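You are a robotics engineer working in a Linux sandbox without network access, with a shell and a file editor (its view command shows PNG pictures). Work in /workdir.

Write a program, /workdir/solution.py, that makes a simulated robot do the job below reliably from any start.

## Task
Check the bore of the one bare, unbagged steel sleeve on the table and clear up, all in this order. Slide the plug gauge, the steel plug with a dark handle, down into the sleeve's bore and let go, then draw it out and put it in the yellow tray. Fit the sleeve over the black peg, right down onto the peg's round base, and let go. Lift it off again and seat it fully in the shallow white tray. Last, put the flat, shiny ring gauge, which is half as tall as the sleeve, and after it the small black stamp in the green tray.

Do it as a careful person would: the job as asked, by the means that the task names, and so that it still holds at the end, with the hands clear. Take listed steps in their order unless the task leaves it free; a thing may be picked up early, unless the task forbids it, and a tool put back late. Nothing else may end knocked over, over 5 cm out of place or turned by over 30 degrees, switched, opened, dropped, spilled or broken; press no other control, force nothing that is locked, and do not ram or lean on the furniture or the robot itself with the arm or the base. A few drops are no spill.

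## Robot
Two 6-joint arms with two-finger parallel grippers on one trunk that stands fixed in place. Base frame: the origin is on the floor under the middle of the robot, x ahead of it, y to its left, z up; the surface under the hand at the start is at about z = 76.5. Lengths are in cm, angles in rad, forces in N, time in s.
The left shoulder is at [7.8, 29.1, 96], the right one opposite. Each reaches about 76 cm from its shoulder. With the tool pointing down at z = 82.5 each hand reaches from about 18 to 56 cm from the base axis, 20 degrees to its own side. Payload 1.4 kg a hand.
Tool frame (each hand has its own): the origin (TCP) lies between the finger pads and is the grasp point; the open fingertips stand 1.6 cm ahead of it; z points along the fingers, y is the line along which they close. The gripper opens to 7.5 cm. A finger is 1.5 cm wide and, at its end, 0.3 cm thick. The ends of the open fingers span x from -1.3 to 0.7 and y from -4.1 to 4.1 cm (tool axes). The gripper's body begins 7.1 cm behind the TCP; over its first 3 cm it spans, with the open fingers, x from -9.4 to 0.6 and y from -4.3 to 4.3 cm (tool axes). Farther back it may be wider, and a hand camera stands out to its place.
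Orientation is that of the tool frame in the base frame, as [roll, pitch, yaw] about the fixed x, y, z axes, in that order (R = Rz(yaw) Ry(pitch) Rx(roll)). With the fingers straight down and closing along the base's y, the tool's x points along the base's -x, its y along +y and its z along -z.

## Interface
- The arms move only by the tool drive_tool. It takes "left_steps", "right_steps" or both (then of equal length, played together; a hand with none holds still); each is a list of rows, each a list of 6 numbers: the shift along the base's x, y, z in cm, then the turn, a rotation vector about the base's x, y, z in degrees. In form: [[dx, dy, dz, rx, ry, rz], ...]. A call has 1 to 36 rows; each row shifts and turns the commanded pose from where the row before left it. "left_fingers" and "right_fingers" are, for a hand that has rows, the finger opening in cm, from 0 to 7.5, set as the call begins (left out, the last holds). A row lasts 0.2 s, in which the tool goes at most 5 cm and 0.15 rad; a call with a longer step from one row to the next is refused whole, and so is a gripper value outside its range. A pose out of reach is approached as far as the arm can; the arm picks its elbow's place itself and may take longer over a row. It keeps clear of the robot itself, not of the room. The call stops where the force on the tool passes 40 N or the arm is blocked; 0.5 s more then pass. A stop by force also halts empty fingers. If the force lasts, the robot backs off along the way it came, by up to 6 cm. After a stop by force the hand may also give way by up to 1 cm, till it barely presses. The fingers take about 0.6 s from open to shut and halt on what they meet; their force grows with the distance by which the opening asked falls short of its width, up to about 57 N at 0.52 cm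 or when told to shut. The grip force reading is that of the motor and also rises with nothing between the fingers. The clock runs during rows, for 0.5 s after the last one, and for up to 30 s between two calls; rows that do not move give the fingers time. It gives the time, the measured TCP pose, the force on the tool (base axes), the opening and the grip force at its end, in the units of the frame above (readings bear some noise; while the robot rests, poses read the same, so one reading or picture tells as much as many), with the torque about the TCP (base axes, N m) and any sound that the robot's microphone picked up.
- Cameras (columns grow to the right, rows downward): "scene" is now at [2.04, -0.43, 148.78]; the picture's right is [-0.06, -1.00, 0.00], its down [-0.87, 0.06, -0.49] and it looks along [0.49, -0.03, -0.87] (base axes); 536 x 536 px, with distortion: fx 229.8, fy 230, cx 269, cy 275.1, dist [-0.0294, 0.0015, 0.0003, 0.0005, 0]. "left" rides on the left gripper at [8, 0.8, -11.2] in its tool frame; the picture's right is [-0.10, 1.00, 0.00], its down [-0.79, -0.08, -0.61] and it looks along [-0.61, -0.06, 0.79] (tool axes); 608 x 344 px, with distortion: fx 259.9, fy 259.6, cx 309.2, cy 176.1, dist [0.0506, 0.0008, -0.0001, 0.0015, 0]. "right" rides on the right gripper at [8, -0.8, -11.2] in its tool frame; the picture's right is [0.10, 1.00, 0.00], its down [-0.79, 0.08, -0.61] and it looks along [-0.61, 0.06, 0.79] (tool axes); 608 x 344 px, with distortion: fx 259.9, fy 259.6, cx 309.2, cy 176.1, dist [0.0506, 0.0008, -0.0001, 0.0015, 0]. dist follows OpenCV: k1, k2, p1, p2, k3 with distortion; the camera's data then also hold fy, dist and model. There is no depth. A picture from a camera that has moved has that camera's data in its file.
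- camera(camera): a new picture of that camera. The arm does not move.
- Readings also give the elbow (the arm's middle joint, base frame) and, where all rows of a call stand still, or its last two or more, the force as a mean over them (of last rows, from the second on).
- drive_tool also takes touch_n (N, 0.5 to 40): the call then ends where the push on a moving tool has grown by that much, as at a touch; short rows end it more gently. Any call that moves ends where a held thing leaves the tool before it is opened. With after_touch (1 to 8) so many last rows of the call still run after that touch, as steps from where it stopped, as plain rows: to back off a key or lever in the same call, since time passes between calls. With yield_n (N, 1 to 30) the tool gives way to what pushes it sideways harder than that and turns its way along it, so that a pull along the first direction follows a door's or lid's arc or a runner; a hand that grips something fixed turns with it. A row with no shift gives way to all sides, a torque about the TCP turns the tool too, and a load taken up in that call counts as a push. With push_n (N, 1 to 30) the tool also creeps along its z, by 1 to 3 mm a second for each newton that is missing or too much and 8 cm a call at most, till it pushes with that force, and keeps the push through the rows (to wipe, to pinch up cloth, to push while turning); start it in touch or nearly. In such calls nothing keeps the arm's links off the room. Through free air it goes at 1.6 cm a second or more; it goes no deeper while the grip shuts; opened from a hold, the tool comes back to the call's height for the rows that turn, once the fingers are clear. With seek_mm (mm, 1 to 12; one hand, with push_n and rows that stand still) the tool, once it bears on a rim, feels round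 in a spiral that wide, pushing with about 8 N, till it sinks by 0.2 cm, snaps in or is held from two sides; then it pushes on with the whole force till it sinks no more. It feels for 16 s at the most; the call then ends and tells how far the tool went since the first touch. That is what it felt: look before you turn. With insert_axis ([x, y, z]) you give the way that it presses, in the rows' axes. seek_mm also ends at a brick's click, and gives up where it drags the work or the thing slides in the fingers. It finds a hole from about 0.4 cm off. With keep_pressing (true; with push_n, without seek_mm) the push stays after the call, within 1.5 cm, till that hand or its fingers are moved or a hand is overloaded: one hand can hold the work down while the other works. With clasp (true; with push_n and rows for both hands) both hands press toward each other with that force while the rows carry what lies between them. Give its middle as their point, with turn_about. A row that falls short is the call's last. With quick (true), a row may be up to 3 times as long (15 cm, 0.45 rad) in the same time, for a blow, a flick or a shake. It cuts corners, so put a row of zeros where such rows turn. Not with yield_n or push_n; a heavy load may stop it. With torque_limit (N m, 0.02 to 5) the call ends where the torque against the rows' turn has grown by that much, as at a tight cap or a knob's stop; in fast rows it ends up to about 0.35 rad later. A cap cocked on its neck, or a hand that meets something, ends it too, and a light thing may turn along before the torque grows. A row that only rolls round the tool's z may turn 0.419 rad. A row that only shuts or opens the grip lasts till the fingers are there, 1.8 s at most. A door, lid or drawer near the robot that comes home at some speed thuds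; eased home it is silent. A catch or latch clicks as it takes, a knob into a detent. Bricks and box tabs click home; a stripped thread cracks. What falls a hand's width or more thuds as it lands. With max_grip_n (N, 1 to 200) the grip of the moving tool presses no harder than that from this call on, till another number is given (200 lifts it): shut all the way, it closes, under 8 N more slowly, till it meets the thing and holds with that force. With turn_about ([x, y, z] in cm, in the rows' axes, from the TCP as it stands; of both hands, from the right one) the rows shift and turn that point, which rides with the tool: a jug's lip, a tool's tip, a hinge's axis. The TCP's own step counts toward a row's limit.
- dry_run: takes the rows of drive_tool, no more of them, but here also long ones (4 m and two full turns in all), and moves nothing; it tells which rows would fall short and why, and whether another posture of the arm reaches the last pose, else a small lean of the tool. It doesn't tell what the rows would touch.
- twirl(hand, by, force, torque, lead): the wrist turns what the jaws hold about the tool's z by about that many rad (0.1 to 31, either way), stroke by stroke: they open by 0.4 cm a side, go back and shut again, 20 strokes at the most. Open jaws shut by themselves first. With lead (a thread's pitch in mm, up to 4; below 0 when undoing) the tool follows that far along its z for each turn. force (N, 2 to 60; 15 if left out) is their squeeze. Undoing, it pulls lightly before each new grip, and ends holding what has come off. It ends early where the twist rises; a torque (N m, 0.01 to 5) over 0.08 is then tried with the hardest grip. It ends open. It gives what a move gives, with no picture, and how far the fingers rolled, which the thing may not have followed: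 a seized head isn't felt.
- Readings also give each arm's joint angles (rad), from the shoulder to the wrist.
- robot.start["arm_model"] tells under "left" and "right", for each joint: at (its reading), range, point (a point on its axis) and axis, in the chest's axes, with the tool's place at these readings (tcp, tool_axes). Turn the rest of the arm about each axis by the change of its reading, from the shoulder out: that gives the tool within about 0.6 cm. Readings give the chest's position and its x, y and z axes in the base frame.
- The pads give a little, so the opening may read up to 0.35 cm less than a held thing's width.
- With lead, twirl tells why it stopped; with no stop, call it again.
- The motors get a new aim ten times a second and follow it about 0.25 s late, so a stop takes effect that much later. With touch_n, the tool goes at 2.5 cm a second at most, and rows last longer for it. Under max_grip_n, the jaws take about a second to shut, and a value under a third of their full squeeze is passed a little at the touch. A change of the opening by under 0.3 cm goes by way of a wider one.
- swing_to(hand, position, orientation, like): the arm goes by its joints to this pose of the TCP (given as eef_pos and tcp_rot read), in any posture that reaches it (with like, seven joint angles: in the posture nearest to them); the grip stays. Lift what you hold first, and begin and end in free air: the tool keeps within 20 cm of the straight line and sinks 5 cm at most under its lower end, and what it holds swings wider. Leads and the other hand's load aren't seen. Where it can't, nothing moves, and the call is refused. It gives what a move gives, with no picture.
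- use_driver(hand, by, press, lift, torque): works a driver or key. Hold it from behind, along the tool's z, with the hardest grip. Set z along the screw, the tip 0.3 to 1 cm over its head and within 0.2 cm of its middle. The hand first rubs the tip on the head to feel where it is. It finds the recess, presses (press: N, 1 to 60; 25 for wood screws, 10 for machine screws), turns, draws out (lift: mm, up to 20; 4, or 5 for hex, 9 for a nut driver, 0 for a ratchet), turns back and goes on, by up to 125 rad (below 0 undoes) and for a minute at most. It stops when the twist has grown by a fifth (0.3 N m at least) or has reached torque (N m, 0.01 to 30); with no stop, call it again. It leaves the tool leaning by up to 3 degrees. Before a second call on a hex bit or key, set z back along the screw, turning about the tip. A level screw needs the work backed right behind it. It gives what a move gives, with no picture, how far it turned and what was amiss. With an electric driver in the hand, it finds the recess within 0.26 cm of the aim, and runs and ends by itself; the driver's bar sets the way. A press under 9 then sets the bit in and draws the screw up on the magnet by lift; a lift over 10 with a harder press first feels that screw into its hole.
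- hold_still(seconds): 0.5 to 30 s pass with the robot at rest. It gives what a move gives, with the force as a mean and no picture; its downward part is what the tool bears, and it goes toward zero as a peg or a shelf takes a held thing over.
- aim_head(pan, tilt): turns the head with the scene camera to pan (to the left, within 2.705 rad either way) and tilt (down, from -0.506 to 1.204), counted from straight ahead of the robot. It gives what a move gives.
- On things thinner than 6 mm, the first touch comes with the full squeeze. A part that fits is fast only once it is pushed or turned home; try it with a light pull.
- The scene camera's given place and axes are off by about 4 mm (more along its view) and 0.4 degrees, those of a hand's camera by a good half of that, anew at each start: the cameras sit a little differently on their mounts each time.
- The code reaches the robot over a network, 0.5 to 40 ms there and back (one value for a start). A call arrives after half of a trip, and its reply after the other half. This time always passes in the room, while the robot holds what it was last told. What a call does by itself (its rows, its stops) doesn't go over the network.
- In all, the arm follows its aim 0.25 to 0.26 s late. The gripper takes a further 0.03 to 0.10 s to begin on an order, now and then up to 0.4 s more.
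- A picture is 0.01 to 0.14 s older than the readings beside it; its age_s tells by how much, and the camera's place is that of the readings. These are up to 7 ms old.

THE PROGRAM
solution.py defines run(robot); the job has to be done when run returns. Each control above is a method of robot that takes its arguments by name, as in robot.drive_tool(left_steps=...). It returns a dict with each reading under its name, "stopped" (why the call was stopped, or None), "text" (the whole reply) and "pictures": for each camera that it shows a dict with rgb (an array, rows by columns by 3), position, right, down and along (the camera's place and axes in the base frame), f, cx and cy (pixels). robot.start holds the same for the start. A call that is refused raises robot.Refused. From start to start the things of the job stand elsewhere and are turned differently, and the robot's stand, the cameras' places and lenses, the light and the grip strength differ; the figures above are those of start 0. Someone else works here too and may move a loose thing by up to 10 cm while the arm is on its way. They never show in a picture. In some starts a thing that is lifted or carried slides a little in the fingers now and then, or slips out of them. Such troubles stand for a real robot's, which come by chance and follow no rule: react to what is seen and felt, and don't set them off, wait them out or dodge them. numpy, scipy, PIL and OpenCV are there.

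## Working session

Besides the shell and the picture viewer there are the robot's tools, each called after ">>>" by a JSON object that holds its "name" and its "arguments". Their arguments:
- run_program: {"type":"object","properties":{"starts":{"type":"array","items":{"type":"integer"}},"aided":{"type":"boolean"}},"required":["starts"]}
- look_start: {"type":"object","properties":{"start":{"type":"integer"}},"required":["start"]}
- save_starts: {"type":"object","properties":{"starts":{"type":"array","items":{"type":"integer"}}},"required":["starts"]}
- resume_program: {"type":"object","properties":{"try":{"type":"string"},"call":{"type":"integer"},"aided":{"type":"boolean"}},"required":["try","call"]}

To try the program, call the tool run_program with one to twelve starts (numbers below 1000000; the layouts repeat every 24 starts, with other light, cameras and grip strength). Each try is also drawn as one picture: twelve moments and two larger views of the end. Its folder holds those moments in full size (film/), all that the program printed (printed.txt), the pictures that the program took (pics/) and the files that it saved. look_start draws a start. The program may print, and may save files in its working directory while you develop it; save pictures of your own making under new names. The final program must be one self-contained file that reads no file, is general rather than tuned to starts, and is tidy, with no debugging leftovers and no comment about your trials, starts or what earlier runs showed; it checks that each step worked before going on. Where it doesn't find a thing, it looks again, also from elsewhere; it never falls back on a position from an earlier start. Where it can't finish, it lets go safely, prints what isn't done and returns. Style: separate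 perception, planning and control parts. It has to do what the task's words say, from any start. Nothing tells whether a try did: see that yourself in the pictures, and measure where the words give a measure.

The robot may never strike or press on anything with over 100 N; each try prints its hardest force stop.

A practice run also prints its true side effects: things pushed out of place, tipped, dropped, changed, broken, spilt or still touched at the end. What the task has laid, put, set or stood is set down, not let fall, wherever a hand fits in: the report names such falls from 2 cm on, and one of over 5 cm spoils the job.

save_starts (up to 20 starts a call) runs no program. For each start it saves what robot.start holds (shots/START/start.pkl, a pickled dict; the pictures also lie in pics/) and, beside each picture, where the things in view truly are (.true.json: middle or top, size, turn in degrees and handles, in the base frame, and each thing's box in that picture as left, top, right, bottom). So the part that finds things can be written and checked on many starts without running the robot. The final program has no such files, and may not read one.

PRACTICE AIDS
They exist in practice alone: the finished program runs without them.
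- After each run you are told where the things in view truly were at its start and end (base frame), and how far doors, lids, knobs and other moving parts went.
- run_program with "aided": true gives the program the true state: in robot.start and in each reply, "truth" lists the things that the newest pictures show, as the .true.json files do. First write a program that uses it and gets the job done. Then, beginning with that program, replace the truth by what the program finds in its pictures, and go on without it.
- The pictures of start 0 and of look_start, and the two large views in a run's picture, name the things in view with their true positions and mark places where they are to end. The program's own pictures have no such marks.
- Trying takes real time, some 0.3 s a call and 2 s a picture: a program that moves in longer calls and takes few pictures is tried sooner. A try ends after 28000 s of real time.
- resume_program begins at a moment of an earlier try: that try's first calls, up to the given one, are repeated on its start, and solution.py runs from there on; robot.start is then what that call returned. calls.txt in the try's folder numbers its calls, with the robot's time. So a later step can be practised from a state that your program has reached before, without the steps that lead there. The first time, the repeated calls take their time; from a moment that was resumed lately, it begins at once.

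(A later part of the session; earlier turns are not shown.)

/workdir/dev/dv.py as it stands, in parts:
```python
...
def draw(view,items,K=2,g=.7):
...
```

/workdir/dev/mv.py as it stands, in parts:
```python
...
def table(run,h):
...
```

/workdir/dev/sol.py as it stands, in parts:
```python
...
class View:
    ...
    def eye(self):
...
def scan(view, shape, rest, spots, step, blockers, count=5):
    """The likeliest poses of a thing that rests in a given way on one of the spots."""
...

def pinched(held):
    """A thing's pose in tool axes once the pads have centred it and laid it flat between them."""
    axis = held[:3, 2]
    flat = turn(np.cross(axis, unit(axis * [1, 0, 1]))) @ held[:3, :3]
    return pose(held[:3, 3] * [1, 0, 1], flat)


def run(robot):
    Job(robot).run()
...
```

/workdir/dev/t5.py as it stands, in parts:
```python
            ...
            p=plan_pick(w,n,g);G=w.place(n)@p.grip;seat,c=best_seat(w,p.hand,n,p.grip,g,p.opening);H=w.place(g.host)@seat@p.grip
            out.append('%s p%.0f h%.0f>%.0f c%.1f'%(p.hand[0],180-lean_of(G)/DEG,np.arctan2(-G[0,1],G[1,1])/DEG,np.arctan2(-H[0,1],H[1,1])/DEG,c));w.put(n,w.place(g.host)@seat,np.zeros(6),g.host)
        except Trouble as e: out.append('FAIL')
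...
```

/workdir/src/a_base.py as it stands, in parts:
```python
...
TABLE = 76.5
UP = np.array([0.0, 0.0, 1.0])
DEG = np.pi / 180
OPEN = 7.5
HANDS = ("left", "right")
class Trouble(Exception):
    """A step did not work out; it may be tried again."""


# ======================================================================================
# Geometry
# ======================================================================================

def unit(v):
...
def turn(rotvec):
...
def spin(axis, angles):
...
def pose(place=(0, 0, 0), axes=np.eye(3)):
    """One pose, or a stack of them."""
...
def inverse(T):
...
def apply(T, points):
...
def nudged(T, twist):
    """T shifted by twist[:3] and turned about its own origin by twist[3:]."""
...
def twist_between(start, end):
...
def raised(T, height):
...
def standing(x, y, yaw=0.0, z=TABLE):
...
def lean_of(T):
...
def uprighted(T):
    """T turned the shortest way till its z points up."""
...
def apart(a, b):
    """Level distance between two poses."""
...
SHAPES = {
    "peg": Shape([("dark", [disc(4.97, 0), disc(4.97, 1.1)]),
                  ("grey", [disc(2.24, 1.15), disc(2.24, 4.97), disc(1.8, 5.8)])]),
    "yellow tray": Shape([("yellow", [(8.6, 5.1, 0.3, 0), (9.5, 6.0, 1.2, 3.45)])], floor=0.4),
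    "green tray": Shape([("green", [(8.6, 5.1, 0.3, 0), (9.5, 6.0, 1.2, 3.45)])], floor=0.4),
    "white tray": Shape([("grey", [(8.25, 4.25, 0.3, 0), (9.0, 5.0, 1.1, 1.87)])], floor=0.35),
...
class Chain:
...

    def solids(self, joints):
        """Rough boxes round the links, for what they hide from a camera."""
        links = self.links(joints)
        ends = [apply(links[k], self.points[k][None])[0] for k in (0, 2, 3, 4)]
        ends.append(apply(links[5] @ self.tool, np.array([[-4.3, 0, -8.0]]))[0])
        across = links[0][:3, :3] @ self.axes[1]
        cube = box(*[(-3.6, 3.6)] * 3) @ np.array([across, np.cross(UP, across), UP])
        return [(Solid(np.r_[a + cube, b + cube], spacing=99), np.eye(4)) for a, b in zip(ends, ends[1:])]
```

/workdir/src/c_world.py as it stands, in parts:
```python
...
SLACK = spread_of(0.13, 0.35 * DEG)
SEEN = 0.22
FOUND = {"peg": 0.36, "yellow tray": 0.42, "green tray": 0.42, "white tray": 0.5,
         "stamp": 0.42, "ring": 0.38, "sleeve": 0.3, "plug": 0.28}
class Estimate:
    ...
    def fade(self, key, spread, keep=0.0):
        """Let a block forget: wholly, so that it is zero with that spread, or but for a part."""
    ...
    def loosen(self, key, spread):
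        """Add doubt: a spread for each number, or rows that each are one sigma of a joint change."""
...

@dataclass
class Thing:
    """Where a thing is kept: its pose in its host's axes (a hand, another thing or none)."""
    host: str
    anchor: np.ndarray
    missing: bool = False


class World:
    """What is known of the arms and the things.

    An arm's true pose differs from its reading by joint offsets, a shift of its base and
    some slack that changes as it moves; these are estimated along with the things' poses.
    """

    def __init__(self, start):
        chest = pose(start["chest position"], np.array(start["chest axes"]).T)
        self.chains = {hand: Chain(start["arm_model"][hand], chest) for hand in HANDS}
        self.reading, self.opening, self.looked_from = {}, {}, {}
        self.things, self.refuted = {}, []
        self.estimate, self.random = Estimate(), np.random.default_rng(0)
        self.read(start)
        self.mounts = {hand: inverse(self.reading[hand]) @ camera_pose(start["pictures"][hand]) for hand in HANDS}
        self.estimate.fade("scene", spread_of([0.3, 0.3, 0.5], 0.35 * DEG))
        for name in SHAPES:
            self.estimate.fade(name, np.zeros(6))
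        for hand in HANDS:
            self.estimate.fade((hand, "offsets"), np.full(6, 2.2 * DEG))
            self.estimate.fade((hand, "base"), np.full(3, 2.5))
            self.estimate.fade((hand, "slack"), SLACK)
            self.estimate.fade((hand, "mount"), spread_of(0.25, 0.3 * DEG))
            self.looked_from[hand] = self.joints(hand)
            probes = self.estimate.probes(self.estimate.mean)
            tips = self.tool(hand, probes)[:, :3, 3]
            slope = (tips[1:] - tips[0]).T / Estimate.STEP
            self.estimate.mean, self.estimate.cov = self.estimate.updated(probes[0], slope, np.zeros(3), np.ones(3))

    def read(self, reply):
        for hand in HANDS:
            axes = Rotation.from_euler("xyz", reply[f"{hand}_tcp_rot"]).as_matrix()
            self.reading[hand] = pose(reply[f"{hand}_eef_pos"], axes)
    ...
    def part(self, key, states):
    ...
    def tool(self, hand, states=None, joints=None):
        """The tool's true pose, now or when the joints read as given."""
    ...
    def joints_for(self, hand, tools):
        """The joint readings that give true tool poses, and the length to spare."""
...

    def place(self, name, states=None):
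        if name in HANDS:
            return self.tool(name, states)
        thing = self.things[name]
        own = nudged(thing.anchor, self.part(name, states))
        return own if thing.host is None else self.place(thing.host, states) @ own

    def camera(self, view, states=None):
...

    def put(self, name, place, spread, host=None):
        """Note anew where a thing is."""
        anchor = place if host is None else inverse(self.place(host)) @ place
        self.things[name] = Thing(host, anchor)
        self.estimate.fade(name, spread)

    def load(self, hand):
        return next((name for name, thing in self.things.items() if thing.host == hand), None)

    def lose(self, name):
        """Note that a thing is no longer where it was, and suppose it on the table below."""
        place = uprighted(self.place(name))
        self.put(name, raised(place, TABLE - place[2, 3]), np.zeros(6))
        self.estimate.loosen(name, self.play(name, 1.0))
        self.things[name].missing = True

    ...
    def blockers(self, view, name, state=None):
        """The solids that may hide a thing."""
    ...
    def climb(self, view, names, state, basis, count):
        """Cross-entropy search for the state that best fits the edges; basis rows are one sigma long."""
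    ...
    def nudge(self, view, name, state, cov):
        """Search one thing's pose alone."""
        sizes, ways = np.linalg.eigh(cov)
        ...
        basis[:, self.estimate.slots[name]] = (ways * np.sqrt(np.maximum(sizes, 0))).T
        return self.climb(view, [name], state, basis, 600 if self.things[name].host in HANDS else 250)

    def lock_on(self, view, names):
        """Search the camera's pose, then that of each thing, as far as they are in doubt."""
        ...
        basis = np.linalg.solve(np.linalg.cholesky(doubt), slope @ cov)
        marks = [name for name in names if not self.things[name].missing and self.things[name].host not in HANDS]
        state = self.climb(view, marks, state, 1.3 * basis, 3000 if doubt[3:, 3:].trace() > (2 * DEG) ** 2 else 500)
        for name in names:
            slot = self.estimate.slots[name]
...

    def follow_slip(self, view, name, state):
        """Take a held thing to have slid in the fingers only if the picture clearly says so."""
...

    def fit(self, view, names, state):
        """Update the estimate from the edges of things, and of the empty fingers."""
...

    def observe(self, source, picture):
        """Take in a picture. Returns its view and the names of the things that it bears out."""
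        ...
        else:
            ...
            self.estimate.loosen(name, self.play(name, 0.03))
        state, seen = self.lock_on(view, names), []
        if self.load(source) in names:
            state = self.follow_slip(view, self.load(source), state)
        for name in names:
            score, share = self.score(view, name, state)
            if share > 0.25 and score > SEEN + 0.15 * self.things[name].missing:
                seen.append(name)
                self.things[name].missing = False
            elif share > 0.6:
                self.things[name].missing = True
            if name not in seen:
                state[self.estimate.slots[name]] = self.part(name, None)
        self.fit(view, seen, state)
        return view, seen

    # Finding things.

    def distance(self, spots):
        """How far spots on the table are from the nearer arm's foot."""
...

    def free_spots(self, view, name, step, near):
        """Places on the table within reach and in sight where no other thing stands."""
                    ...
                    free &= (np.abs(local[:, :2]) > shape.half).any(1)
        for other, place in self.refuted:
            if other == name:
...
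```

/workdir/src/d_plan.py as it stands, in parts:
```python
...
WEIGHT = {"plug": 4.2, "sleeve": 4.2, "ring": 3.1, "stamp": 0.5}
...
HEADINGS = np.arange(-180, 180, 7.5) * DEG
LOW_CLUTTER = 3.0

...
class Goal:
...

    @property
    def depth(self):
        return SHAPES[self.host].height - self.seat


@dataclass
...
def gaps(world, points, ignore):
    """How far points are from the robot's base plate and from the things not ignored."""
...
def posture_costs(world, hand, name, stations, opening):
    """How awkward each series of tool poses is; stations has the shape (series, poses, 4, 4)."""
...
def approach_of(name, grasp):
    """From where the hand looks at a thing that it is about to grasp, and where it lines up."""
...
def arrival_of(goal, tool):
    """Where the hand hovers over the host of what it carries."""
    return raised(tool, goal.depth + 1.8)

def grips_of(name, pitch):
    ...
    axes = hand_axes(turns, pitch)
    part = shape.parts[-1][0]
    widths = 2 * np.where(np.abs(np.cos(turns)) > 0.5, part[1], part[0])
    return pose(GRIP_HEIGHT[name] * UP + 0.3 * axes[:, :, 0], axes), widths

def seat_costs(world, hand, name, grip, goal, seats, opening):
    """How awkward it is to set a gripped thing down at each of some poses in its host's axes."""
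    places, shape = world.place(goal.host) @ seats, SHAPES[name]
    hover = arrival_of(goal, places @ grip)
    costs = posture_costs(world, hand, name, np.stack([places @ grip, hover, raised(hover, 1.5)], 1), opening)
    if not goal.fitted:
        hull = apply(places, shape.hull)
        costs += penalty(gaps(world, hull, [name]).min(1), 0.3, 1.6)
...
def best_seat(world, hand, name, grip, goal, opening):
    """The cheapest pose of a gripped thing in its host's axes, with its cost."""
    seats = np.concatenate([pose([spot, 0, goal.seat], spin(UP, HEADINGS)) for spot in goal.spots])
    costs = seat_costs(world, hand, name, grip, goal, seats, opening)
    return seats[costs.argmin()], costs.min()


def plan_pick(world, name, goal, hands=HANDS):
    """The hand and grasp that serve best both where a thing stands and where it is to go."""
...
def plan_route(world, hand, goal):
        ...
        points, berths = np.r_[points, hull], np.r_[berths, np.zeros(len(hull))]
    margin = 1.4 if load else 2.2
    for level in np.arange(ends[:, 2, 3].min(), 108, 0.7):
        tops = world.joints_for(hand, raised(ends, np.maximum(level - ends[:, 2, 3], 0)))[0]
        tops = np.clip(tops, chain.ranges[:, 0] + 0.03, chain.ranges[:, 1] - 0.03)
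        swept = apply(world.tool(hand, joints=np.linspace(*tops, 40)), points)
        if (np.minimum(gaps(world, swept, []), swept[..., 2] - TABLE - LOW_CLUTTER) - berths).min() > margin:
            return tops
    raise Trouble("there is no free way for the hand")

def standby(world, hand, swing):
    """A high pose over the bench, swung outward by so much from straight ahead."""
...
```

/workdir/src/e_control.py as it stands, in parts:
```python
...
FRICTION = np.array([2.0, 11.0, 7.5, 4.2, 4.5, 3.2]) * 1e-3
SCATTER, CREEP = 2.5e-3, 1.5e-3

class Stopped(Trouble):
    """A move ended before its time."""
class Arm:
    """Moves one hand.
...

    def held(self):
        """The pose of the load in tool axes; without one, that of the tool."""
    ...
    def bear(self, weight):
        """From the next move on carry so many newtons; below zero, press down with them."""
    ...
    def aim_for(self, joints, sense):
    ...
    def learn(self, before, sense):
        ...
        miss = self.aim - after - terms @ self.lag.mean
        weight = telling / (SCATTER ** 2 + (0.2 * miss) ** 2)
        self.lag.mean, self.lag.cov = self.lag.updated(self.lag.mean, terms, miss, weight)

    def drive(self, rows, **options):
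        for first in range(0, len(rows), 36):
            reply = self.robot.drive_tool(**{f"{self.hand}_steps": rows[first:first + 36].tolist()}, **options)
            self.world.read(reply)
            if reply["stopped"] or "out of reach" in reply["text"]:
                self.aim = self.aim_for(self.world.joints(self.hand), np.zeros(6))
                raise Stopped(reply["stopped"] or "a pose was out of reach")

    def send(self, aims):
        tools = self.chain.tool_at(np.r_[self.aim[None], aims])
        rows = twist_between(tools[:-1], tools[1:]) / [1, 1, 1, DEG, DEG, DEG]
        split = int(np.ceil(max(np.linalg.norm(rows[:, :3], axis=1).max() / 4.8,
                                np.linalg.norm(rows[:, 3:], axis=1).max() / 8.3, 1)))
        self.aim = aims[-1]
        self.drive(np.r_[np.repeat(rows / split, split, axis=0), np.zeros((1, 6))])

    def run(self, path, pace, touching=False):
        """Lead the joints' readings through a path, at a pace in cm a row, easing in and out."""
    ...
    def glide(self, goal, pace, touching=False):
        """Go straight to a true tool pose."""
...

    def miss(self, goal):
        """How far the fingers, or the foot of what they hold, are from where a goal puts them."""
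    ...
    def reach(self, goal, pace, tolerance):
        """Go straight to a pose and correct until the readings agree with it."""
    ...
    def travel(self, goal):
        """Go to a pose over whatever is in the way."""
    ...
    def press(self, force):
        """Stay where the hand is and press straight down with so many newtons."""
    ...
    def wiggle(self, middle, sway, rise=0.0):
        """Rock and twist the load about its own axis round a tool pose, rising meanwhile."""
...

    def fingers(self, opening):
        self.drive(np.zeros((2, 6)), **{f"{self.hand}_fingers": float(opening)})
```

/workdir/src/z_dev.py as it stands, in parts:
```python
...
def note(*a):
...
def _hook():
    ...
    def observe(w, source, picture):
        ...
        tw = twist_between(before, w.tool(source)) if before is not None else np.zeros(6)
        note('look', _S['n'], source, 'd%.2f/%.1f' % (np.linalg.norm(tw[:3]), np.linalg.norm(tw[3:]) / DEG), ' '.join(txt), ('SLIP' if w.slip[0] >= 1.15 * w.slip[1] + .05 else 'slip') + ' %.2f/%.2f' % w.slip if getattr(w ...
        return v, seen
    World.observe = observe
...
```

View /workdir/view/a.png

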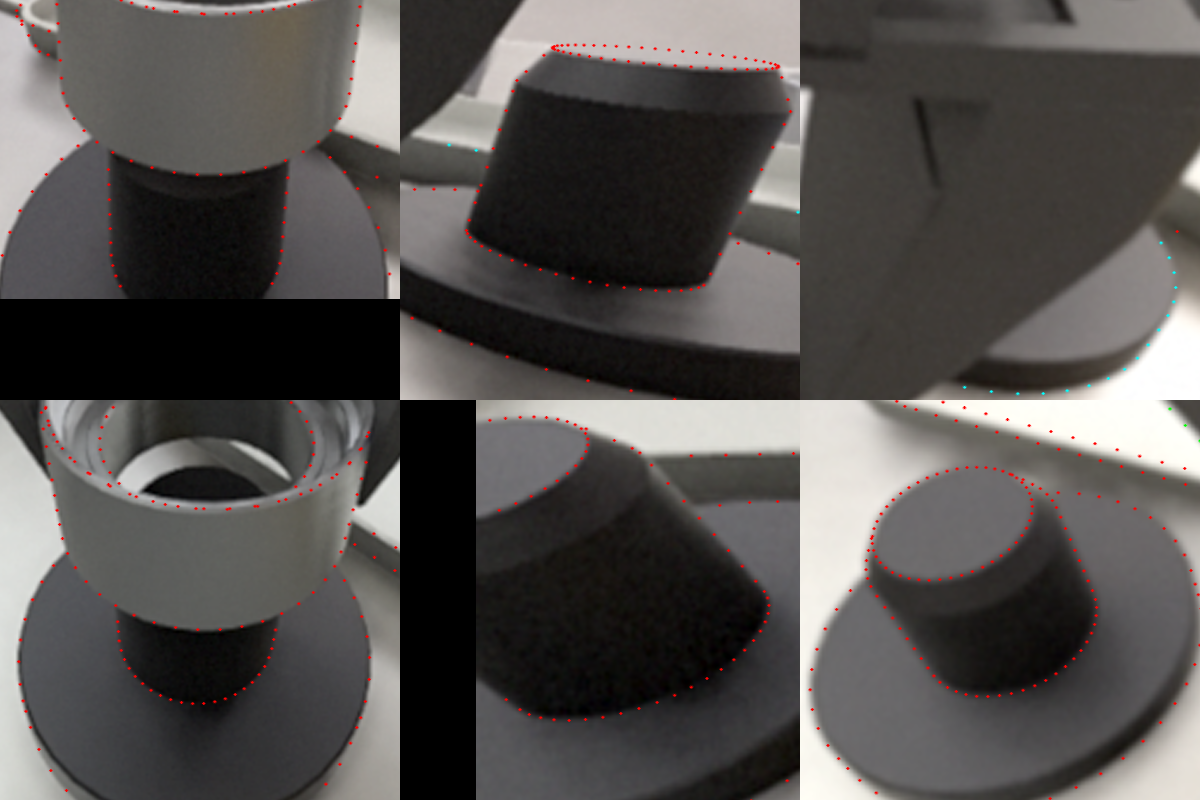

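```bash
cd /workdir; python - <<'E'
p='/workdir/src/c_world.py';s=open(p).read()
s=s.replace('''SEEN = 0.22
FOUND = {"peg": 0.36,''','''SEEN, SEEN_AFAR, GONE = 0.35, 0.22, 0.2
FITS = {"plug": ("sleeve", 0.0), "sleeve": ("peg", 1.1)}
FOUND = {"peg": 0.36,''')
s=s.replace('''        self.things, self.refuted = {}, []''','''        self.things, self.doubted = {}, []''')
s=s.replace('''    def place(self, name, states=None):
        if name in HANDS:''','''    def place(self, name, states=None):
        """The pose of a thing or a hand; with no name, that of the table's top."""
        if name is None:
            return standing(0, 0)
        if name in HANDS:''')
s=s.replace('''        own = nudged(thing.anchor, self.part(name, states))
        return own if thing.host is None else self.place(thing.host, states) @ own
''','''        return self.place(thing.host, states) @ nudged(thing.anchor, self.part(name, states))
''')
a=s.index('    def put(self');b=s.index('    def load(self')
s=s[:a]+'''    def put(self, name, place, shift=0.0, host=None):
        """Note anew where a thing is, give or take a shift."""
        self.things[name] = Thing(host, inverse(self.place(host)) @ place)
        self.estimate.fade(name, np.zeros(6))
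        self.estimate.loosen(name, self.play(name, shift))

'''+s[b:]
s=s.replace('''        self.put(name, raised(place, TABLE - place[2, 3]), np.zeros(6))
        self.estimate.loosen(name, self.play(name, 1.0))
''','''        self.put(name, raised(place, TABLE - place[2, 3]), 1.0)
''')
a=s.index('    def follow_slip');b=s.index('    def fit(self')
s=s[:a]+'''    def support(self, view, names, state):
        """How well the picture bears out the standing things taken together."""
        marks = [self.score(view, name, state) for name in self.marks(names)]
        scores, shares = np.array([mark for mark in marks if mark[1] > 0.25] or [(1.0, 1.0)]).T
        return scores @ shares / shares.sum()

    def lock_afresh(self, view, names, state):
        """Search again with more doubt about the arm, and keep that doubt if it helps."""
        cov = self.estimate.cov.copy()
        self.estimate.loosen((view.source, "offsets"), np.full(6, 1.5 * DEG))
        for name in self.marks(names):
            self.estimate.loosen(name, self.play(name, 0.3))
        other = self.lock_on(view, names)
        self.relock = self.support(view, names, other), self.support(view, names, state)
        if SEEN + 0.08 < self.support(view, names, other) < 1:
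            return other
        self.estimate.cov = cov
        return state

    def follow_slip(self, view, name, state):
        """Take a held thing to have slid in the fingers only if the picture clearly says so."""
        play, slides = self.play(name, 1.0), []
        near = play * np.r_[0.3, 1.0, np.full(6, 0.6)][:, None]
        for slide in np.arange(0.0, 3.1, 0.6):
            slid = state.copy()
            slid[self.estimate.slots[name]] += slide * play[0]
            slides.append(self.nudge(view, name, slid, near.T @ near))
        scores = [self.score(view, name, slid)[0] for slid in slides]
        self.slip = max(scores), self.score(view, name, state)[0]
        if max(scores) < 1.15 * self.score(view, name, state)[0] + 0.05:
            return state
        self.estimate.loosen(name, play)
        return slides[np.argmax(scores)]

'''+s[b:]
s=s.replace('''        marks = [name for name in names if not self.things[name].missing and self.things[name].host not in HANDS]
        state = self.climb(view, marks, state, 1.3 * basis, 3000 if doubt[3:, 3:].trace() > (2 * DEG) ** 2 else 500)
''','''        count = 3000 if doubt[3:, 3:].trace() > (2 * DEG) ** 2 else 500
        state = self.climb(view, self.marks(names), state, 1.3 * basis, count)
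''')
s=s.replace('''    def lock_on(self''','''    def marks(self, names):
        return [name for name in names if not self.things[name].missing and self.things[name].host not in HANDS]

    def lock_on(self''')
s=s.replace("600 if self.things[name].host in HANDS else 250","300")
a=s.index('        state, seen = self.lock_on');b=s.index('    # Finding things')
s=s[:a]+'''        state, seen = self.lock_on(view, names), []
        if source in HANDS and self.support(view, names, state) < SEEN:
            state = self.lock_afresh(view, names, state)
        if source in HANDS and self.load(source):
            state = self.follow_slip(view, self.load(source), state)
        for name in names:
            thing, (score, share) = self.things[name], self.score(view, name, state)
            enough = SEEN_AFAR if source == "scene" or thing.host == source else SEEN
            if share > 0.18 and score > enough + 0.12 * thing.missing:
                seen.append(name)
                thing.missing = False
            else:
                state[self.estimate.slots[name]] = self.part(name, None)
                thing.missing |= share > 0.5 and score < GONE and thing.host not in HANDS
        self.fit(view, seen, state)
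        return view, seen

'''+s[b:]
a=s.index('        for other, place in self.refuted');
s=s[:a]+'''        strikes = sum(np.linalg.norm(spots - place[:2, 3], axis=1) < 2 for other, place in self.doubted if other == name)
        return spots[free & (strikes < 2)]

    def resting(self, name, place):
        """What a thing found at a pose on the table rests on, and its pose there."""
        for other, thing in self.things.items():
            shape, local = SHAPES[other], (inverse(self.place(other)) @ place)[:2, 3]
            if shape.floor and not SHAPES[name].floor and not thing.missing and (np.abs(local) < shape.half).all():
                return other, raised(place, shape.floor)
        return None, place

    def search(self, view, name, near=None):
        """Look for a thing all over a picture, or near a pose; note its place if it is there."""
        shape, finds = SHAPES[name], []
        before = (self.place(name), 0.3, self.things[name].host) if name in self.things else None
        step = 1.0 if shape.floor else 0.5
        view.camera = self.camera(view)
        places = scan(view, shape, np.eye(4), self.free_spots(view, name, step, near), step, self.blockers(view, name))
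        guesses = [(*self.resting(name, place), 0.7 * step) for place in places]
        host, seat = FITS.get(name, (None, 0))
        if before and host in self.things and not self.things[host].missing:
            guesses.append((host, raised(self.place(host), seat), 0.03))
        for host, place, shift in guesses:
            self.put(name, place, 0.0, host)
            state = self.nudge(view, name, self.estimate.mean, self.play(name, shift) ** 2)
            score, share = self.score(view, name, state)
            remote = 0 if shape.floor else np.clip((self.distance(place[None, :2, 3])[0] - 55) / 12, 0, 1)
            sure = min(1.0, share + (0.15 if host is None else 0.6)) * (1 - 0.35 * remote)
            finds.append((score * sure, self.place(name, state), 4 * shift, host))
        self.finds = finds
        score, *found = max(finds, key=lambda find: find[0], default=(0.0,))
        if score > (FOUND[name] if view.source == "scene" else SEEN + 0.03):
            self.put(name, *found)
            self.fit(view, [name], self.estimate.mean)
            return True
        if before:
            self.put(name, *before)
            self.things[name].missing = True
        else:
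            self.things.pop(name, None)
        return False
'''
open(p,'w').write(s)

p='/workdir/src/d_plan.py';s=open(p).read()
a=s.index('@dataclass\nclass Goal');b=s.index('@dataclass\nclass Pick')
s=s[:a]+'''@dataclass
class Goal:
    """Where a thing is to stand: at one of some spots in a host's axes, or with no host on the table.

    For a close fit, entry is the height over the seat at which the parts begin to meet.
    """
    host: str
    spots: np.ndarray
    seat: float = 0.0
    entry: float = None

    @property
    def depth(self):
        return SHAPES[self.host].height - self.seat if self.host else 1.0


def fit_for(name, entry):
    host, seat = FITS[name]
    return Goal(host, np.zeros((1, 2)), seat, entry)


def spots_in(tray, along):
    return Goal(tray, np.outer(along, [1, 0]), SHAPES[tray].floor)


def spots_between(places):
    """Spots on the lines between places on the table, which therefore lie on it too."""
    shares = np.array([0, 0.3, 0.5])[:, None, None, None]
    spots = ((1 - shares) * places[:, None] + shares * places[None]).reshape(-1, 2)
    return Goal(None, spots[np.unique(np.round(spots / 5), axis=0, return_index=True)[1]])


def is_at(world, name, goal):
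    """Whether a thing stands upright on or in its goal."""
    place = inverse(world.place(goal.host)) @ world.place(name)
    room = 0.3 if goal.entry else SHAPES[goal.host].half - SHAPES[name].half[1]
    return (not world.things[name].missing and (np.abs(place[:2, 3]) < room).all()
            and abs(place[2, 3] - goal.seat) < 0.4 and lean_of(place) < 5 * DEG)


'''+s[b:]
s=s.replace("goal.depth + 1.8)","goal.depth + BERTH)").replace("LOW_CLUTTER = 3.0","BERTH = 2.7\nCRUISE = 4.5")
s=s.replace('''    part = shape.parts[-1][0]
''','''    part = shape.parts[-1].max(0)
''')
a=s.index('    hover = arrival_of(goal, places @ grip)');b=s.index('        hull = apply(places')
s=s[:a]+'''    tools = places @ grip
    stations = np.stack([tools, arrival_of(goal, tools), *approach_of(name, tools)], 1)
    costs = posture_costs(world, hand, name, stations, opening)
    if not goal.entry:
'''+s[b:]
s=s.replace("pose([spot, 0, goal.seat], spin","pose([*spot, goal.seat], spin")
s=s.replace('''    costs = seat_costs(world, hand, name, grip, goal, seats, opening)
    return''','''    costs = seat_costs(world, hand, name, grip, goal, seats, opening)
    if goal.host is None:
        costs += 0.03 * apart(seats, world.place(name))
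    return''')
a=s.index('    margin = 1.4 if load');b=s.index('    raise Trouble("there is no free way')
s=s[:a]+'''    for margin in (BERTH - 0.3, 1.2):
        for level in np.arange(ends[:, 2, 3].min(), 108, 0.7):
            tops = world.joints_for(hand, raised(ends, np.maximum(level - ends[:, 2, 3], 0)))[0]
            tops = np.clip(tops, chain.ranges[:, 0] + 0.03, chain.ranges[:, 1] - 0.03)
            swept = apply(world.tool(hand, joints=np.linspace(*tops, 40)), points)
            if (gaps(world, swept, []) - berths).min() > margin and swept[..., 2].min() > TABLE + CRUISE:
                return tops
'''+s[b:]
open(p,'w').write(s)

p='/workdir/src/e_control.py';s=open(p).read()
s=s.replace("SCATTER, CREEP = 2.5e-3, 1.5e-3","SCATTER, CREEP, BLOCKED = 2.5e-3, 1.5e-3, 32e-3")
s=s.replace('''        weight = telling / (SCATTER''','''        if np.abs(telling * miss).max() > BLOCKED:
            note("blocked", 1e3 * miss)
            self.send(self.aim_for(after, np.zeros(6))[None])
            raise Stopped("the hand has met something")
        weight = telling / (SCATTER''')
a=s.index('    def drive(self');b=s.index('    def send(self')
s=s[:a]+'''    def drive(self, rows, **options):
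        for first in range(0, len(rows), 36):
            reply = self.robot.drive_tool(**{f"{self.hand}_steps": rows[first:first + 36].tolist()}, **options)
            self.world.read(reply)
            if reply["stopped"]:
                self.aim = self.world.joints(self.hand)
            elif "out of reach" in reply["text"]:
                self.aim = self.aim_for(self.world.joints(self.hand), np.zeros(6))
            load = self.load
            if load and (self.opening < 1.0 or "left the tool" in (reply["stopped"] or "")):
                self.world.lose(load)
                self.bear(0.0)
                raise Stopped(f"the {load} has slipped out of the fingers")
            if reply["stopped"] or "out of reach" in reply["text"]:
                raise Stopped(reply["stopped"] or "a pose was out of reach")

'''+s[b:]
s=s.replace('''    def fingers(self''','''    def draw(self, rise):
        """Pull the load straight up out of a close fit, rocking it where it sticks."""
        start = self.tool
        self.bear(WEIGHT[self.load])
        for height in np.linspace(0, rise, int(np.ceil(rise / 1.6)) + 1)[1:]:
            self.glide(raised(start, height), 0.4, touching=True)
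            for sway in (0.7, 1.5, 2.5, None):
                risen = self.tool[2, 3] - start[2, 3]
                note("draw", height, risen)
                if risen > height - 0.65:
                    break
                if sway is None:
                    raise Stopped(f"the {self.load} sticks")
                self.wiggle(raised(start, risen), sway * DEG, height - risen)

    def fingers(self''')
open(p,'w').write(s)
p='/workdir/src/z_dev.py';s=open(p).read()
s=s.replace("w.slip = None","w.slip = None\n        if getattr(w, 'relock', None): note('RELOCK %.2f/%.2f' % w.relock); w.relock = None")
open(p,'w').write(s)
E
cat > src/f_job.py <<'E'


# ======================================================================================
# The job
# ======================================================================================

ALONG = np.arange(-4.5, 4.6, 1.5)
STEPS = [
    ("slide the plug gauge into the sleeve", "plug", fit_for("plug", entry=2.2)),
    ("put the plug gauge in the yellow tray", "plug", spots_in("yellow tray", ALONG)),
    ("fit the sleeve over the peg", "sleeve", fit_for("sleeve", entry=4.7)),
    ("seat the sleeve in the white tray", "sleeve", spots_in("white tray", ALONG[1:-1])),
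    ("put the ring gauge in the green tray", "ring", spots_in("green tray", [-4, -3.2, 3.2, 4])),
    ("put the stamp in the green tray", "stamp", spots_in("green tray", ALONG)),
]
PARKED = 65 * DEG
ATTEMPTS = 8


class Job:
    def __init__(self, robot):
        self.robot, self.world = robot, World(robot.start)
        self.arms = {hand: Arm(robot, self.world, hand) for hand in HANDS}
        self.aside = None

    # Looking.

    def look(self, source):
        return self.world.observe(source, self.robot.camera(camera=source)["pictures"][source])

    def lacking(self, names):
        return [name for name in names if name not in self.world.things or self.world.things[name].missing]

    def park(self, hand, swing=PARKED):
        arm, goal = self.arms[hand], standby(self.world, hand, swing)
        if not arm.load and arm.miss(goal) > 3:
            arm.travel(goal)

    def survey(self, wanted):
        """Find things with the scene camera, and failing that with the arms elsewhere and their cameras."""
        for swing in (PARKED, 0.0, 110 * DEG, -25 * DEG, 30 * DEG):
            for hand in HANDS:
                self.park(hand, swing)
            for source in ("scene",) + (HANDS if swing < PARKED else ()):
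                view, _ = self.look(source)
                for name in self.lacking(SHAPES if source == "scene" else wanted):
                    self.world.search(view, name)
                if not self.lacking(wanted):
                    return

    def sight(self, arm, name):
        """Check with the hand's camera that a thing is where it was thought to be."""
        world, before = self.world, self.world.place(name)
        view, seen = self.look(arm.hand)
        if name not in seen:
            if world.score(view, name, None)[1] < 0.18 and name in self.look("scene")[1]:
                return
            if not world.search(view, name, near=before):
                world.doubted.append((name, before))
                if not world.search(self.look("scene")[0], name, near=before):
                    raise Lost(f"the {name} is not where it was")
                raise Trouble(f"the {name} does not show from close by")
        if apart(before, world.place(name)) > 2.0:
            raise Trouble(f"the {name} has been moved")

    # Picking up.

    def approach(self, name, goal):
        """Bring the best hand to where it has a good view of a thing."""
        pick = plan_pick(self.world, name, goal)
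        arm = self.arms[pick.hand]
        for hand in HANDS:
            if hand != pick.hand:
                self.park(hand)
        arm.travel(approach_of(name, self.world.place(name) @ pick.grip)[0])
        self.sight(arm, name)
        return arm

    def grasp(self, arm, name, goal):
        world = self.world
        pick = plan_pick(world, name, goal, [arm.hand])
        tolerance = 0.12 if pick.opening - pick.width < 2 else 0.2
        if abs(arm.opening - pick.opening) > 0.3:
            arm.fingers(pick.opening)
        if arm.miss(approach_of(name, world.place(name) @ pick.grip)[0]) > 2.5:
            arm.travel(approach_of(name, world.place(name) @ pick.grip)[0])
            self.sight(arm, name)
        for _ in range(3):
            arm.reach(approach_of(name, world.place(name) @ pick.grip)[1], 1.5, tolerance)
            self.sight(arm, name)
            if arm.miss(approach_of(name, world.place(name) @ pick.grip)[1]) < 2 * tolerance:
                break
        arm.reach(world.place(name) @ pick.grip, 0.7, tolerance)
        self.sight(arm, name)
        arm.reach(world.place(name) @ pick.grip, 0.7, 1.5 * tolerance)
        held = pinched(inverse(arm.tool) @ world.place(name))
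        arm.fingers(0.0)
        if abs(arm.opening - pick.width) > 0.45:
            raise Trouble(f"the fingers did not close on the {name}")
        world.put(name, arm.tool @ held, 0.08, arm.hand)

    def lift(self, arm, host):
        """Lift what the hand has grasped clear of its host, and see that the host stays."""
        start, name = arm.tool, arm.load
        arm.bear(WEIGHT[name])
        if host and not SHAPES[host].floor:
            arm.draw(SHAPES[host].height - 1.0)
        else:
            arm.glide(raised(start, 1.2), 0.4)
        arm.glide(raised(start, 5.7), 0.7)
        note("lift", twist_between(start, arm.tool), arm.lag.mean[-1:])
        self.look(arm.hand)

    # Setting down.

    def tool_for(self, arm, goal, seat, height=0.0):
        """The tool pose that holds the load so high over a seat."""
        return raised(self.world.place(goal.host) @ seat @ inverse(arm.held()), height)

    def height(self, arm, goal):
        return (inverse(self.world.place(goal.host)) @ self.world.place(arm.load))[2, 3] - goal.seat

    def carry(self, arm, goal):
        """Bring the load over its goal; returns the seat that was chosen there."""
        world, name = self.world, arm.load
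        for _ in range(3):
            seat, cost = best_seat(world, arm.hand, name, inverse(arm.held()), goal, arm.release_width)
            if not np.isfinite(cost):
                raise Lost(f"the {name} cannot be set down as it is held")
            arm.travel(arrival_of(goal, self.tool_for(arm, goal, seat)))
            if goal.host:
                self.sight(arm, goal.host)
            else:
                self.look(arm.hand)
            if seat_costs(world, arm.hand, name, inverse(arm.held()), goal, seat[None], arm.release_width)[0] < cost + 1:
                break
        return seat

    def align(self, arm, goal, seat, height, tolerance):
        for _ in range(3):
            arm.reach(self.tool_for(arm, goal, seat, height), 0.6, tolerance)
            self.look(arm.hand)
            if goal.host and self.world.things[goal.host].missing:
                raise Trouble(f"the {goal.host} has been moved")
            if arm.miss(self.tool_for(arm, goal, seat, height)) < 1.6 * tolerance:
                break

    def lower(self, arm, goal, seat):
        """Lower the load onto a floor."""
        self.align(arm, goal, seat, goal.depth + 0.8, 0.25)
        self.align(arm, goal, seat, 1.0, 0.25)
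        for _ in range(3):
            arm.glide(self.tool_for(arm, goal, seat, -0.25), 0.3, touching=True)
            note("down", self.height(arm, goal), twist_between(arm.tool, self.tool_for(arm, goal, seat)))
            if self.height(arm, goal) < 0.35:
                break
            self.look(arm.hand)

    def fit(self, arm, goal, seat):
        """Slide the load home; where it lands on the rim it is lifted and lined up anew."""
        if goal.depth > goal.entry + 0.5:
            self.align(arm, goal, seat, goal.depth + 0.7, 0.15)
        for attempt in range(8):
            aimed = nudged(seat, np.r_[0.12 * (attempt > 1) * spin(UP, 2.4 * attempt)[0], 0, 0, 0])
            self.align(arm, goal, aimed, goal.entry + 0.55, 0.1)
            arm.glide(self.tool_for(arm, goal, aimed, goal.entry - 1.1), 0.25, touching=True)
            note("enter", self.height(arm, goal), twist_between(arm.tool, self.tool_for(arm, goal, seat)))
            if self.height(arm, goal) < goal.entry - 0.55:
                break
        else:
            raise Trouble(f"the {arm.load} does not go into the fit")
        arm.glide(self.tool_for(arm, goal, seat, -0.2), 0.3, touching=True)
        note("down", self.height(arm, goal), twist_between(arm.tool, self.tool_for(arm, goal, seat)))
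        for sway in (1.0, 1.0, 1.5, 1.5, 2.2, 3.0):
            height = self.height(arm, goal)
            if height < 0.3:
                break
            arm.bear(-2.0 * sway)
            arm.wiggle(self.tool_for(arm, goal, seat, height), sway * DEG, -min(height, 0.6))
            note("wiggle", self.height(arm, goal), twist_between(arm.tool, self.tool_for(arm, goal, seat)))
            self.look(arm.hand)

    def let_go(self, arm, resting, host):
        """Open the hand on a thing that rests on its host, and back away."""
        name, opening = arm.load, arm.release_width
        arm.press(0.0)
        self.world.put(name, resting, 0.2, host)
        arm.fingers(opening)
        look, above = approach_of(name, arm.tool)
        arm.reach(above, 0.8, 0.5)
        arm.reach(look, 1.5, 1.0)

    def set_down(self, arm, goal):
        world, name = self.world, arm.load
        seat = self.carry(arm, goal)
        (self.fit if goal.entry else self.lower)(arm, goal, seat)
        arm.press(3.0)
        self.look(arm.hand)
        note("seated", self.height(arm, goal))
        if self.height(arm, goal) > 0.4:
            raise Trouble(f"the {name} does not go right down")
        resting = world.place(goal.host) @ seat if goal.entry else uprighted(world.place(name))
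        self.let_go(arm, raised(resting, TABLE + goal.seat - resting[2, 3]), goal.host)
        if goal.entry:
            world.put(name, resting, 0.03, goal.host)
            world.estimate.loosen(goal.host, world.play(goal.host, 0.25))
        self.sight(arm, name)

    # Steps and troubles.

    def holder(self):
        return next((arm for arm in self.arms.values() if arm.load), None)

    def transfer(self, name, goal):
        if not self.holder():
            if self.lacking([name, goal.host]):
                self.survey([name, goal.host])
            if self.lacking([name, goal.host]):
                self.world.doubted.clear()
                raise Trouble(f"cannot find the {' and the '.join(self.lacking([name, goal.host]))}")
            arm, host = self.approach(name, goal), self.world.things[name].host
            self.grasp(arm, name, goal)
            self.lift(arm, host)
        self.set_down(self.holder(), goal)
        if not is_at(self.world, name, goal):
            raise Trouble(f"the {name} has not stayed in its place")

    def recover(self, name, regrasp):
        """Get the hands into free air, and learn what has become of a thing."""
        for arm in self.arms.values():
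            if arm.load:
                if self.world.place(arm.load)[2, 3] < TABLE + 6:
                    arm.draw(TABLE + 6.5 - self.world.place(arm.load)[2, 3])
                self.look(arm.hand)
                if regrasp:
                    self.set_down(arm, self.aside)
            elif arm.tool[2, 3] < TABLE + 20 and name in self.world.things:
                arm.fingers(min(arm.opening + 3.0, OPEN))
                look, above = approach_of(name, arm.tool)
                arm.reach(arm.nearest(above), 0.8, 1.0)
                arm.reach(arm.nearest(look), 1.5, 1.0)
                view, _ = self.look(arm.hand)
                if self.lacking([name]):
                    self.world.search(view, name, near=self.world.place(name))

    def attempt(self, words, name, goal):
        """Do one step, trying again after troubles; returns whether it is done."""
        trouble = None
        for count in range(ATTEMPTS):
            try:
                if trouble:
                    self.recover(name, regrasp=isinstance(trouble, Lost) or count % 3 == 0)
                self.transfer(name, goal)
                return True
            except Trouble as error:
                trouble = error
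                print(f"Trying to {words}: {trouble}.")
        return False

    def run(self):
        self.survey(SHAPES)
        self.aside = spots_between(np.array([self.world.place(name)[:2, 3] for name in self.world.things]))
        for step in STEPS:
            if not self.attempt(*step):
                return
        for hand in HANDS:
            self.park(hand)


def run(robot):
    Job(robot).run()
E
python - <<'E'
p='/workdir/src/d_plan.py';s=open(p).read()
s=s.replace('''def seat_costs(''','''def pinched(held):
    """A thing's pose in tool axes once the pads have centred it and laid it flat between them."""
    axis = held[:3, 2]
    flat = turn(np.cross(axis, unit(axis * [1, 0, 1]))) @ held[:3, :3]
    return pose(held[:3, 3] * [1, 0, 1], flat)


def seat_costs(''')
open(p,'w').write(s)
p='/workdir/src/a_base.py';s=open(p).read()
s=s.replace('''tried again."""
''','''tried again."""


class Lost(Trouble):
    """A step cannot go on before the hand has set down what it holds."""
''')
open(p,'w').write(s)
p='/workdir/src/e_control.py';s=open(p).read()
s=s.replace('''    def held(self):''','''    @property
    def release_width(self):
        return min(self.opening + 3.0, OPEN)

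    def held(self):''')
s=s.replace('''    def miss(self''','''    def nearest(self, goal):
        """A tool pose as near to a goal as the joints allow."""
        joints = self.world.joints_for(self.hand, goal)[0]
        return self.world.tool(self.hand, joints=self.chain.within(joints))

    def miss(self''')
open(p,'w').write(s)
p='/workdir/src/a_base.py';s=open(p).read()
s=s.replace('''    def solids(self, joints):''','''    def within(self, joints):
        return np.clip(joints, self.ranges[:, 0] + 0.03, self.ranges[:, 1] - 0.03)

    def solids(self, joints):''')
open(p,'w').write(s)
p='/workdir/src/d_plan.py';s=open(p).read()
s=s.replace('''            tops = world.joints_for(hand, raised(ends, np.maximum(level - ends[:, 2, 3], 0)))[0]
            tops = np.clip(tops, chain.ranges[:, 0] + 0.03, chain.ranges[:, 1] - 0.03)
''','''            tops = chain.within(world.joints_for(hand, raised(ends, np.maximum(level - ends[:, 2, 3], 0)))[0])
''')
open(p,'w').write(s)
E
sed -i 's/np.zeros(6))/0.0)/g; s/np.zeros(6),g.host/0.0,g.host/' dev/t5.py dev/sc5.py
dev/build.sh s; OMP_NUM_THREADS=1 python dev/t5.py
```

```text
0 r p0 h15>40 c0.2 | r p5 h40>-11 c0.0 | r p5 h48>7 c1.1 | r p25 h30>30 c0.8 | l p10 h6>-8 c0.3 | l p10 h27>-0 c0.5 12s
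1 r p0 h17>50 c0.2 | r p5 h50>0 c0.0 | r p5 h50>7 c1.1 | r p25 h30>30 c0.8 | l p10 h19>-6 c0.3 | l p15 h-26>1 c0.5 11s
2 r p0 h3>32 c0.2 | r p10 h32>-6 c0.0 | r p15 h32>22 c1.3 | r p35 h22>30 c0.9 | l p10 h-2>-72 c0.4 | l p20 h-76>-5 c0.5 9s
3 r p0 h24>49 c0.2 | r p0 h49>-8 c0.0 | r p0 h49>-15 c1.0 | r p20 h22>15 c0.7 | l p10 h-1>-8 c0.3 | l p10 h-57>-8 c0.5 12s
4 r p10 h36>47 c0.3 | r p10 h48>-0 c0.0 | r p25 h47>30 c1.3 | r p40 h30>30 c0.9 | l p10 h-1>-0 c0.3 | l p15 h37>-0 c0.5 10s
5 r p0 h38>46 c0.2 | r p0 h46>4 c0.0 | r p5 h46>7 c1.1 | r p25 h30>30 c0.8 | l p10 h4>-2 c0.3 | l p5 h-103>-2 c0.4 10s
6 r p5 h8>36 c0.3 | r p0 h36>-7 c0.0 | r p15 h44>22 c1.3 | - | l p10 h-20>-10 c0.3 | l p15 h12>-2 c0.5 7s
7 r p0 h26>35 c0.2 | r p0 h35>-7 c0.0 | r p15 h35>22 c1.3 | r p35 h22>30 c0.9 | l p10 h14>-2 c0.3 | l p15 h39>5 c0.5 9s
8 l p15 h-35>-25 c0.3 | l p30 h-25>-15 c0.1 | l p0 h-25>-8 c1.0 | l p5 h-8>45 c0.5 | l p5 h123>47 c0.3 | l p10 h49>47 c0.5 7s
9 r p0 h18>32 c0.2 | r p25 h32>0 c0.0 | r p25 h32>22 c1.4 | r p50 h22>52 c2.5 | l p25 h6>-9 c0.3 | l p25 h-46>-2 c0.5 6s
10 r p10 h-3>38 c0.3 | r p10 h38>-0 c0.1 | r p15 h38>22 c1.3 | r p40 h22>45 c1.3 | l p10 h-7>2 c0.3 | l p15 h-17>-73 c0.7 10s
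11 r p15 h5>37 c0.3 | r p25 h37>-0 c0.0 | r p25 h37>22 c1.4 | r p50 h22>52 c2.5 | l p25 h3>-8 c0.3 | l p30 h-37>-53 c0.9 5s
12 r p0 h12>44 c0.2 | r p0 h44>-15 c0.0 | r p0 h43>60 c1.0 | - | l p10 h25>-11 c0.3 | l p10 h22>4 c0.5 9s
13 r p0 h18>39 c0.2 | r p0 h39>-1 c0.0 | r p5 h38>7 c1.1 | r p25 h30>22 c0.8 | l p5 h-27>3 c0.3 | l p10 h-109>10 c0.5 10s
14 r p0 h34>40 c0.2 | r p0 h40>-3 c0.0 | r p5 h10>7 c1.1 | r p25 h30>22 c0.8 | l p10 h-20>-7 c0.3 | l p10 h-69>-7 c0.5 11s
15 r p20 h11>42 c0.4 | r p20 h42>1 c0.0 | r p30 h42>30 c1.4 | l p50 h-30>-23 c2.4 | l p25 h5>13 c0.4 | l p30 h-83>-3 c0.6 6s
16 r p0 h23>47 c0.2 | r p10 h47>1 c0.0 | r p15 h47>22 c1.3 | r p35 h22>30 c0.9 | l p5 h59>0 c0.3 | l p15 h-42>-0 c0.5 10s
17 l p25 h-50>-37 c0.4 | r p25 h38>-3 c0.0 | r p20 h39>22 c1.3 | r p35 h22>22 c1.0 | l p10 h8>-6 c0.3 | l p15 h33>16 c0.5 10s
18 r p5 h7>30 c0.3 | r p0 h30>-11 c0.0 | r p15 h30>22 c1.3 | - | l p10 h2>-7 c0.3 | l p15 h-20>-0 c0.5 8s
19 r p0 h28>40 c0.2 | r p0 h40>-3 c0.0 | r p15 h40>22 c1.3 | - | l p10 h-57>-7 c0.3 | l p15 h-36>-7 c0.5 9s
20 r p5 h9>48 c0.3 | r p10 h48>-4 c0.0 | r p15 h48>22 c1.3 | r p40 h22>30 c0.8 | l p10 h9>-14 c0.3 | l p15 h-54>-6 c0.5 9s
21 r p5 h13>50 c0.3 | r p5 h50>-14 c0.0 | r p5 h49>7 c1.1 | r p25 h30>30 c0.8 | l p10 h-6>-8 c0.3 | l p0 h-108>-90 c0.6 10s
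22 l p25 h-32>-24 c0.4 | l p25 h-24>-15 c0.0 | l p0 h-23>-0 c1.0 | l p0 h-0>45 c0.5 | l p5 h118>45 c0.3 | - 5s
23 r p0 h24>43 c0.2 | r p0 h43>-15 c0.0 | r p5 h43>7 c1.1 | r p25 h30>30 c0.8 | l p10 h-1>-6 c0.3 | l p10 h-91>2 c0.5 11s
```

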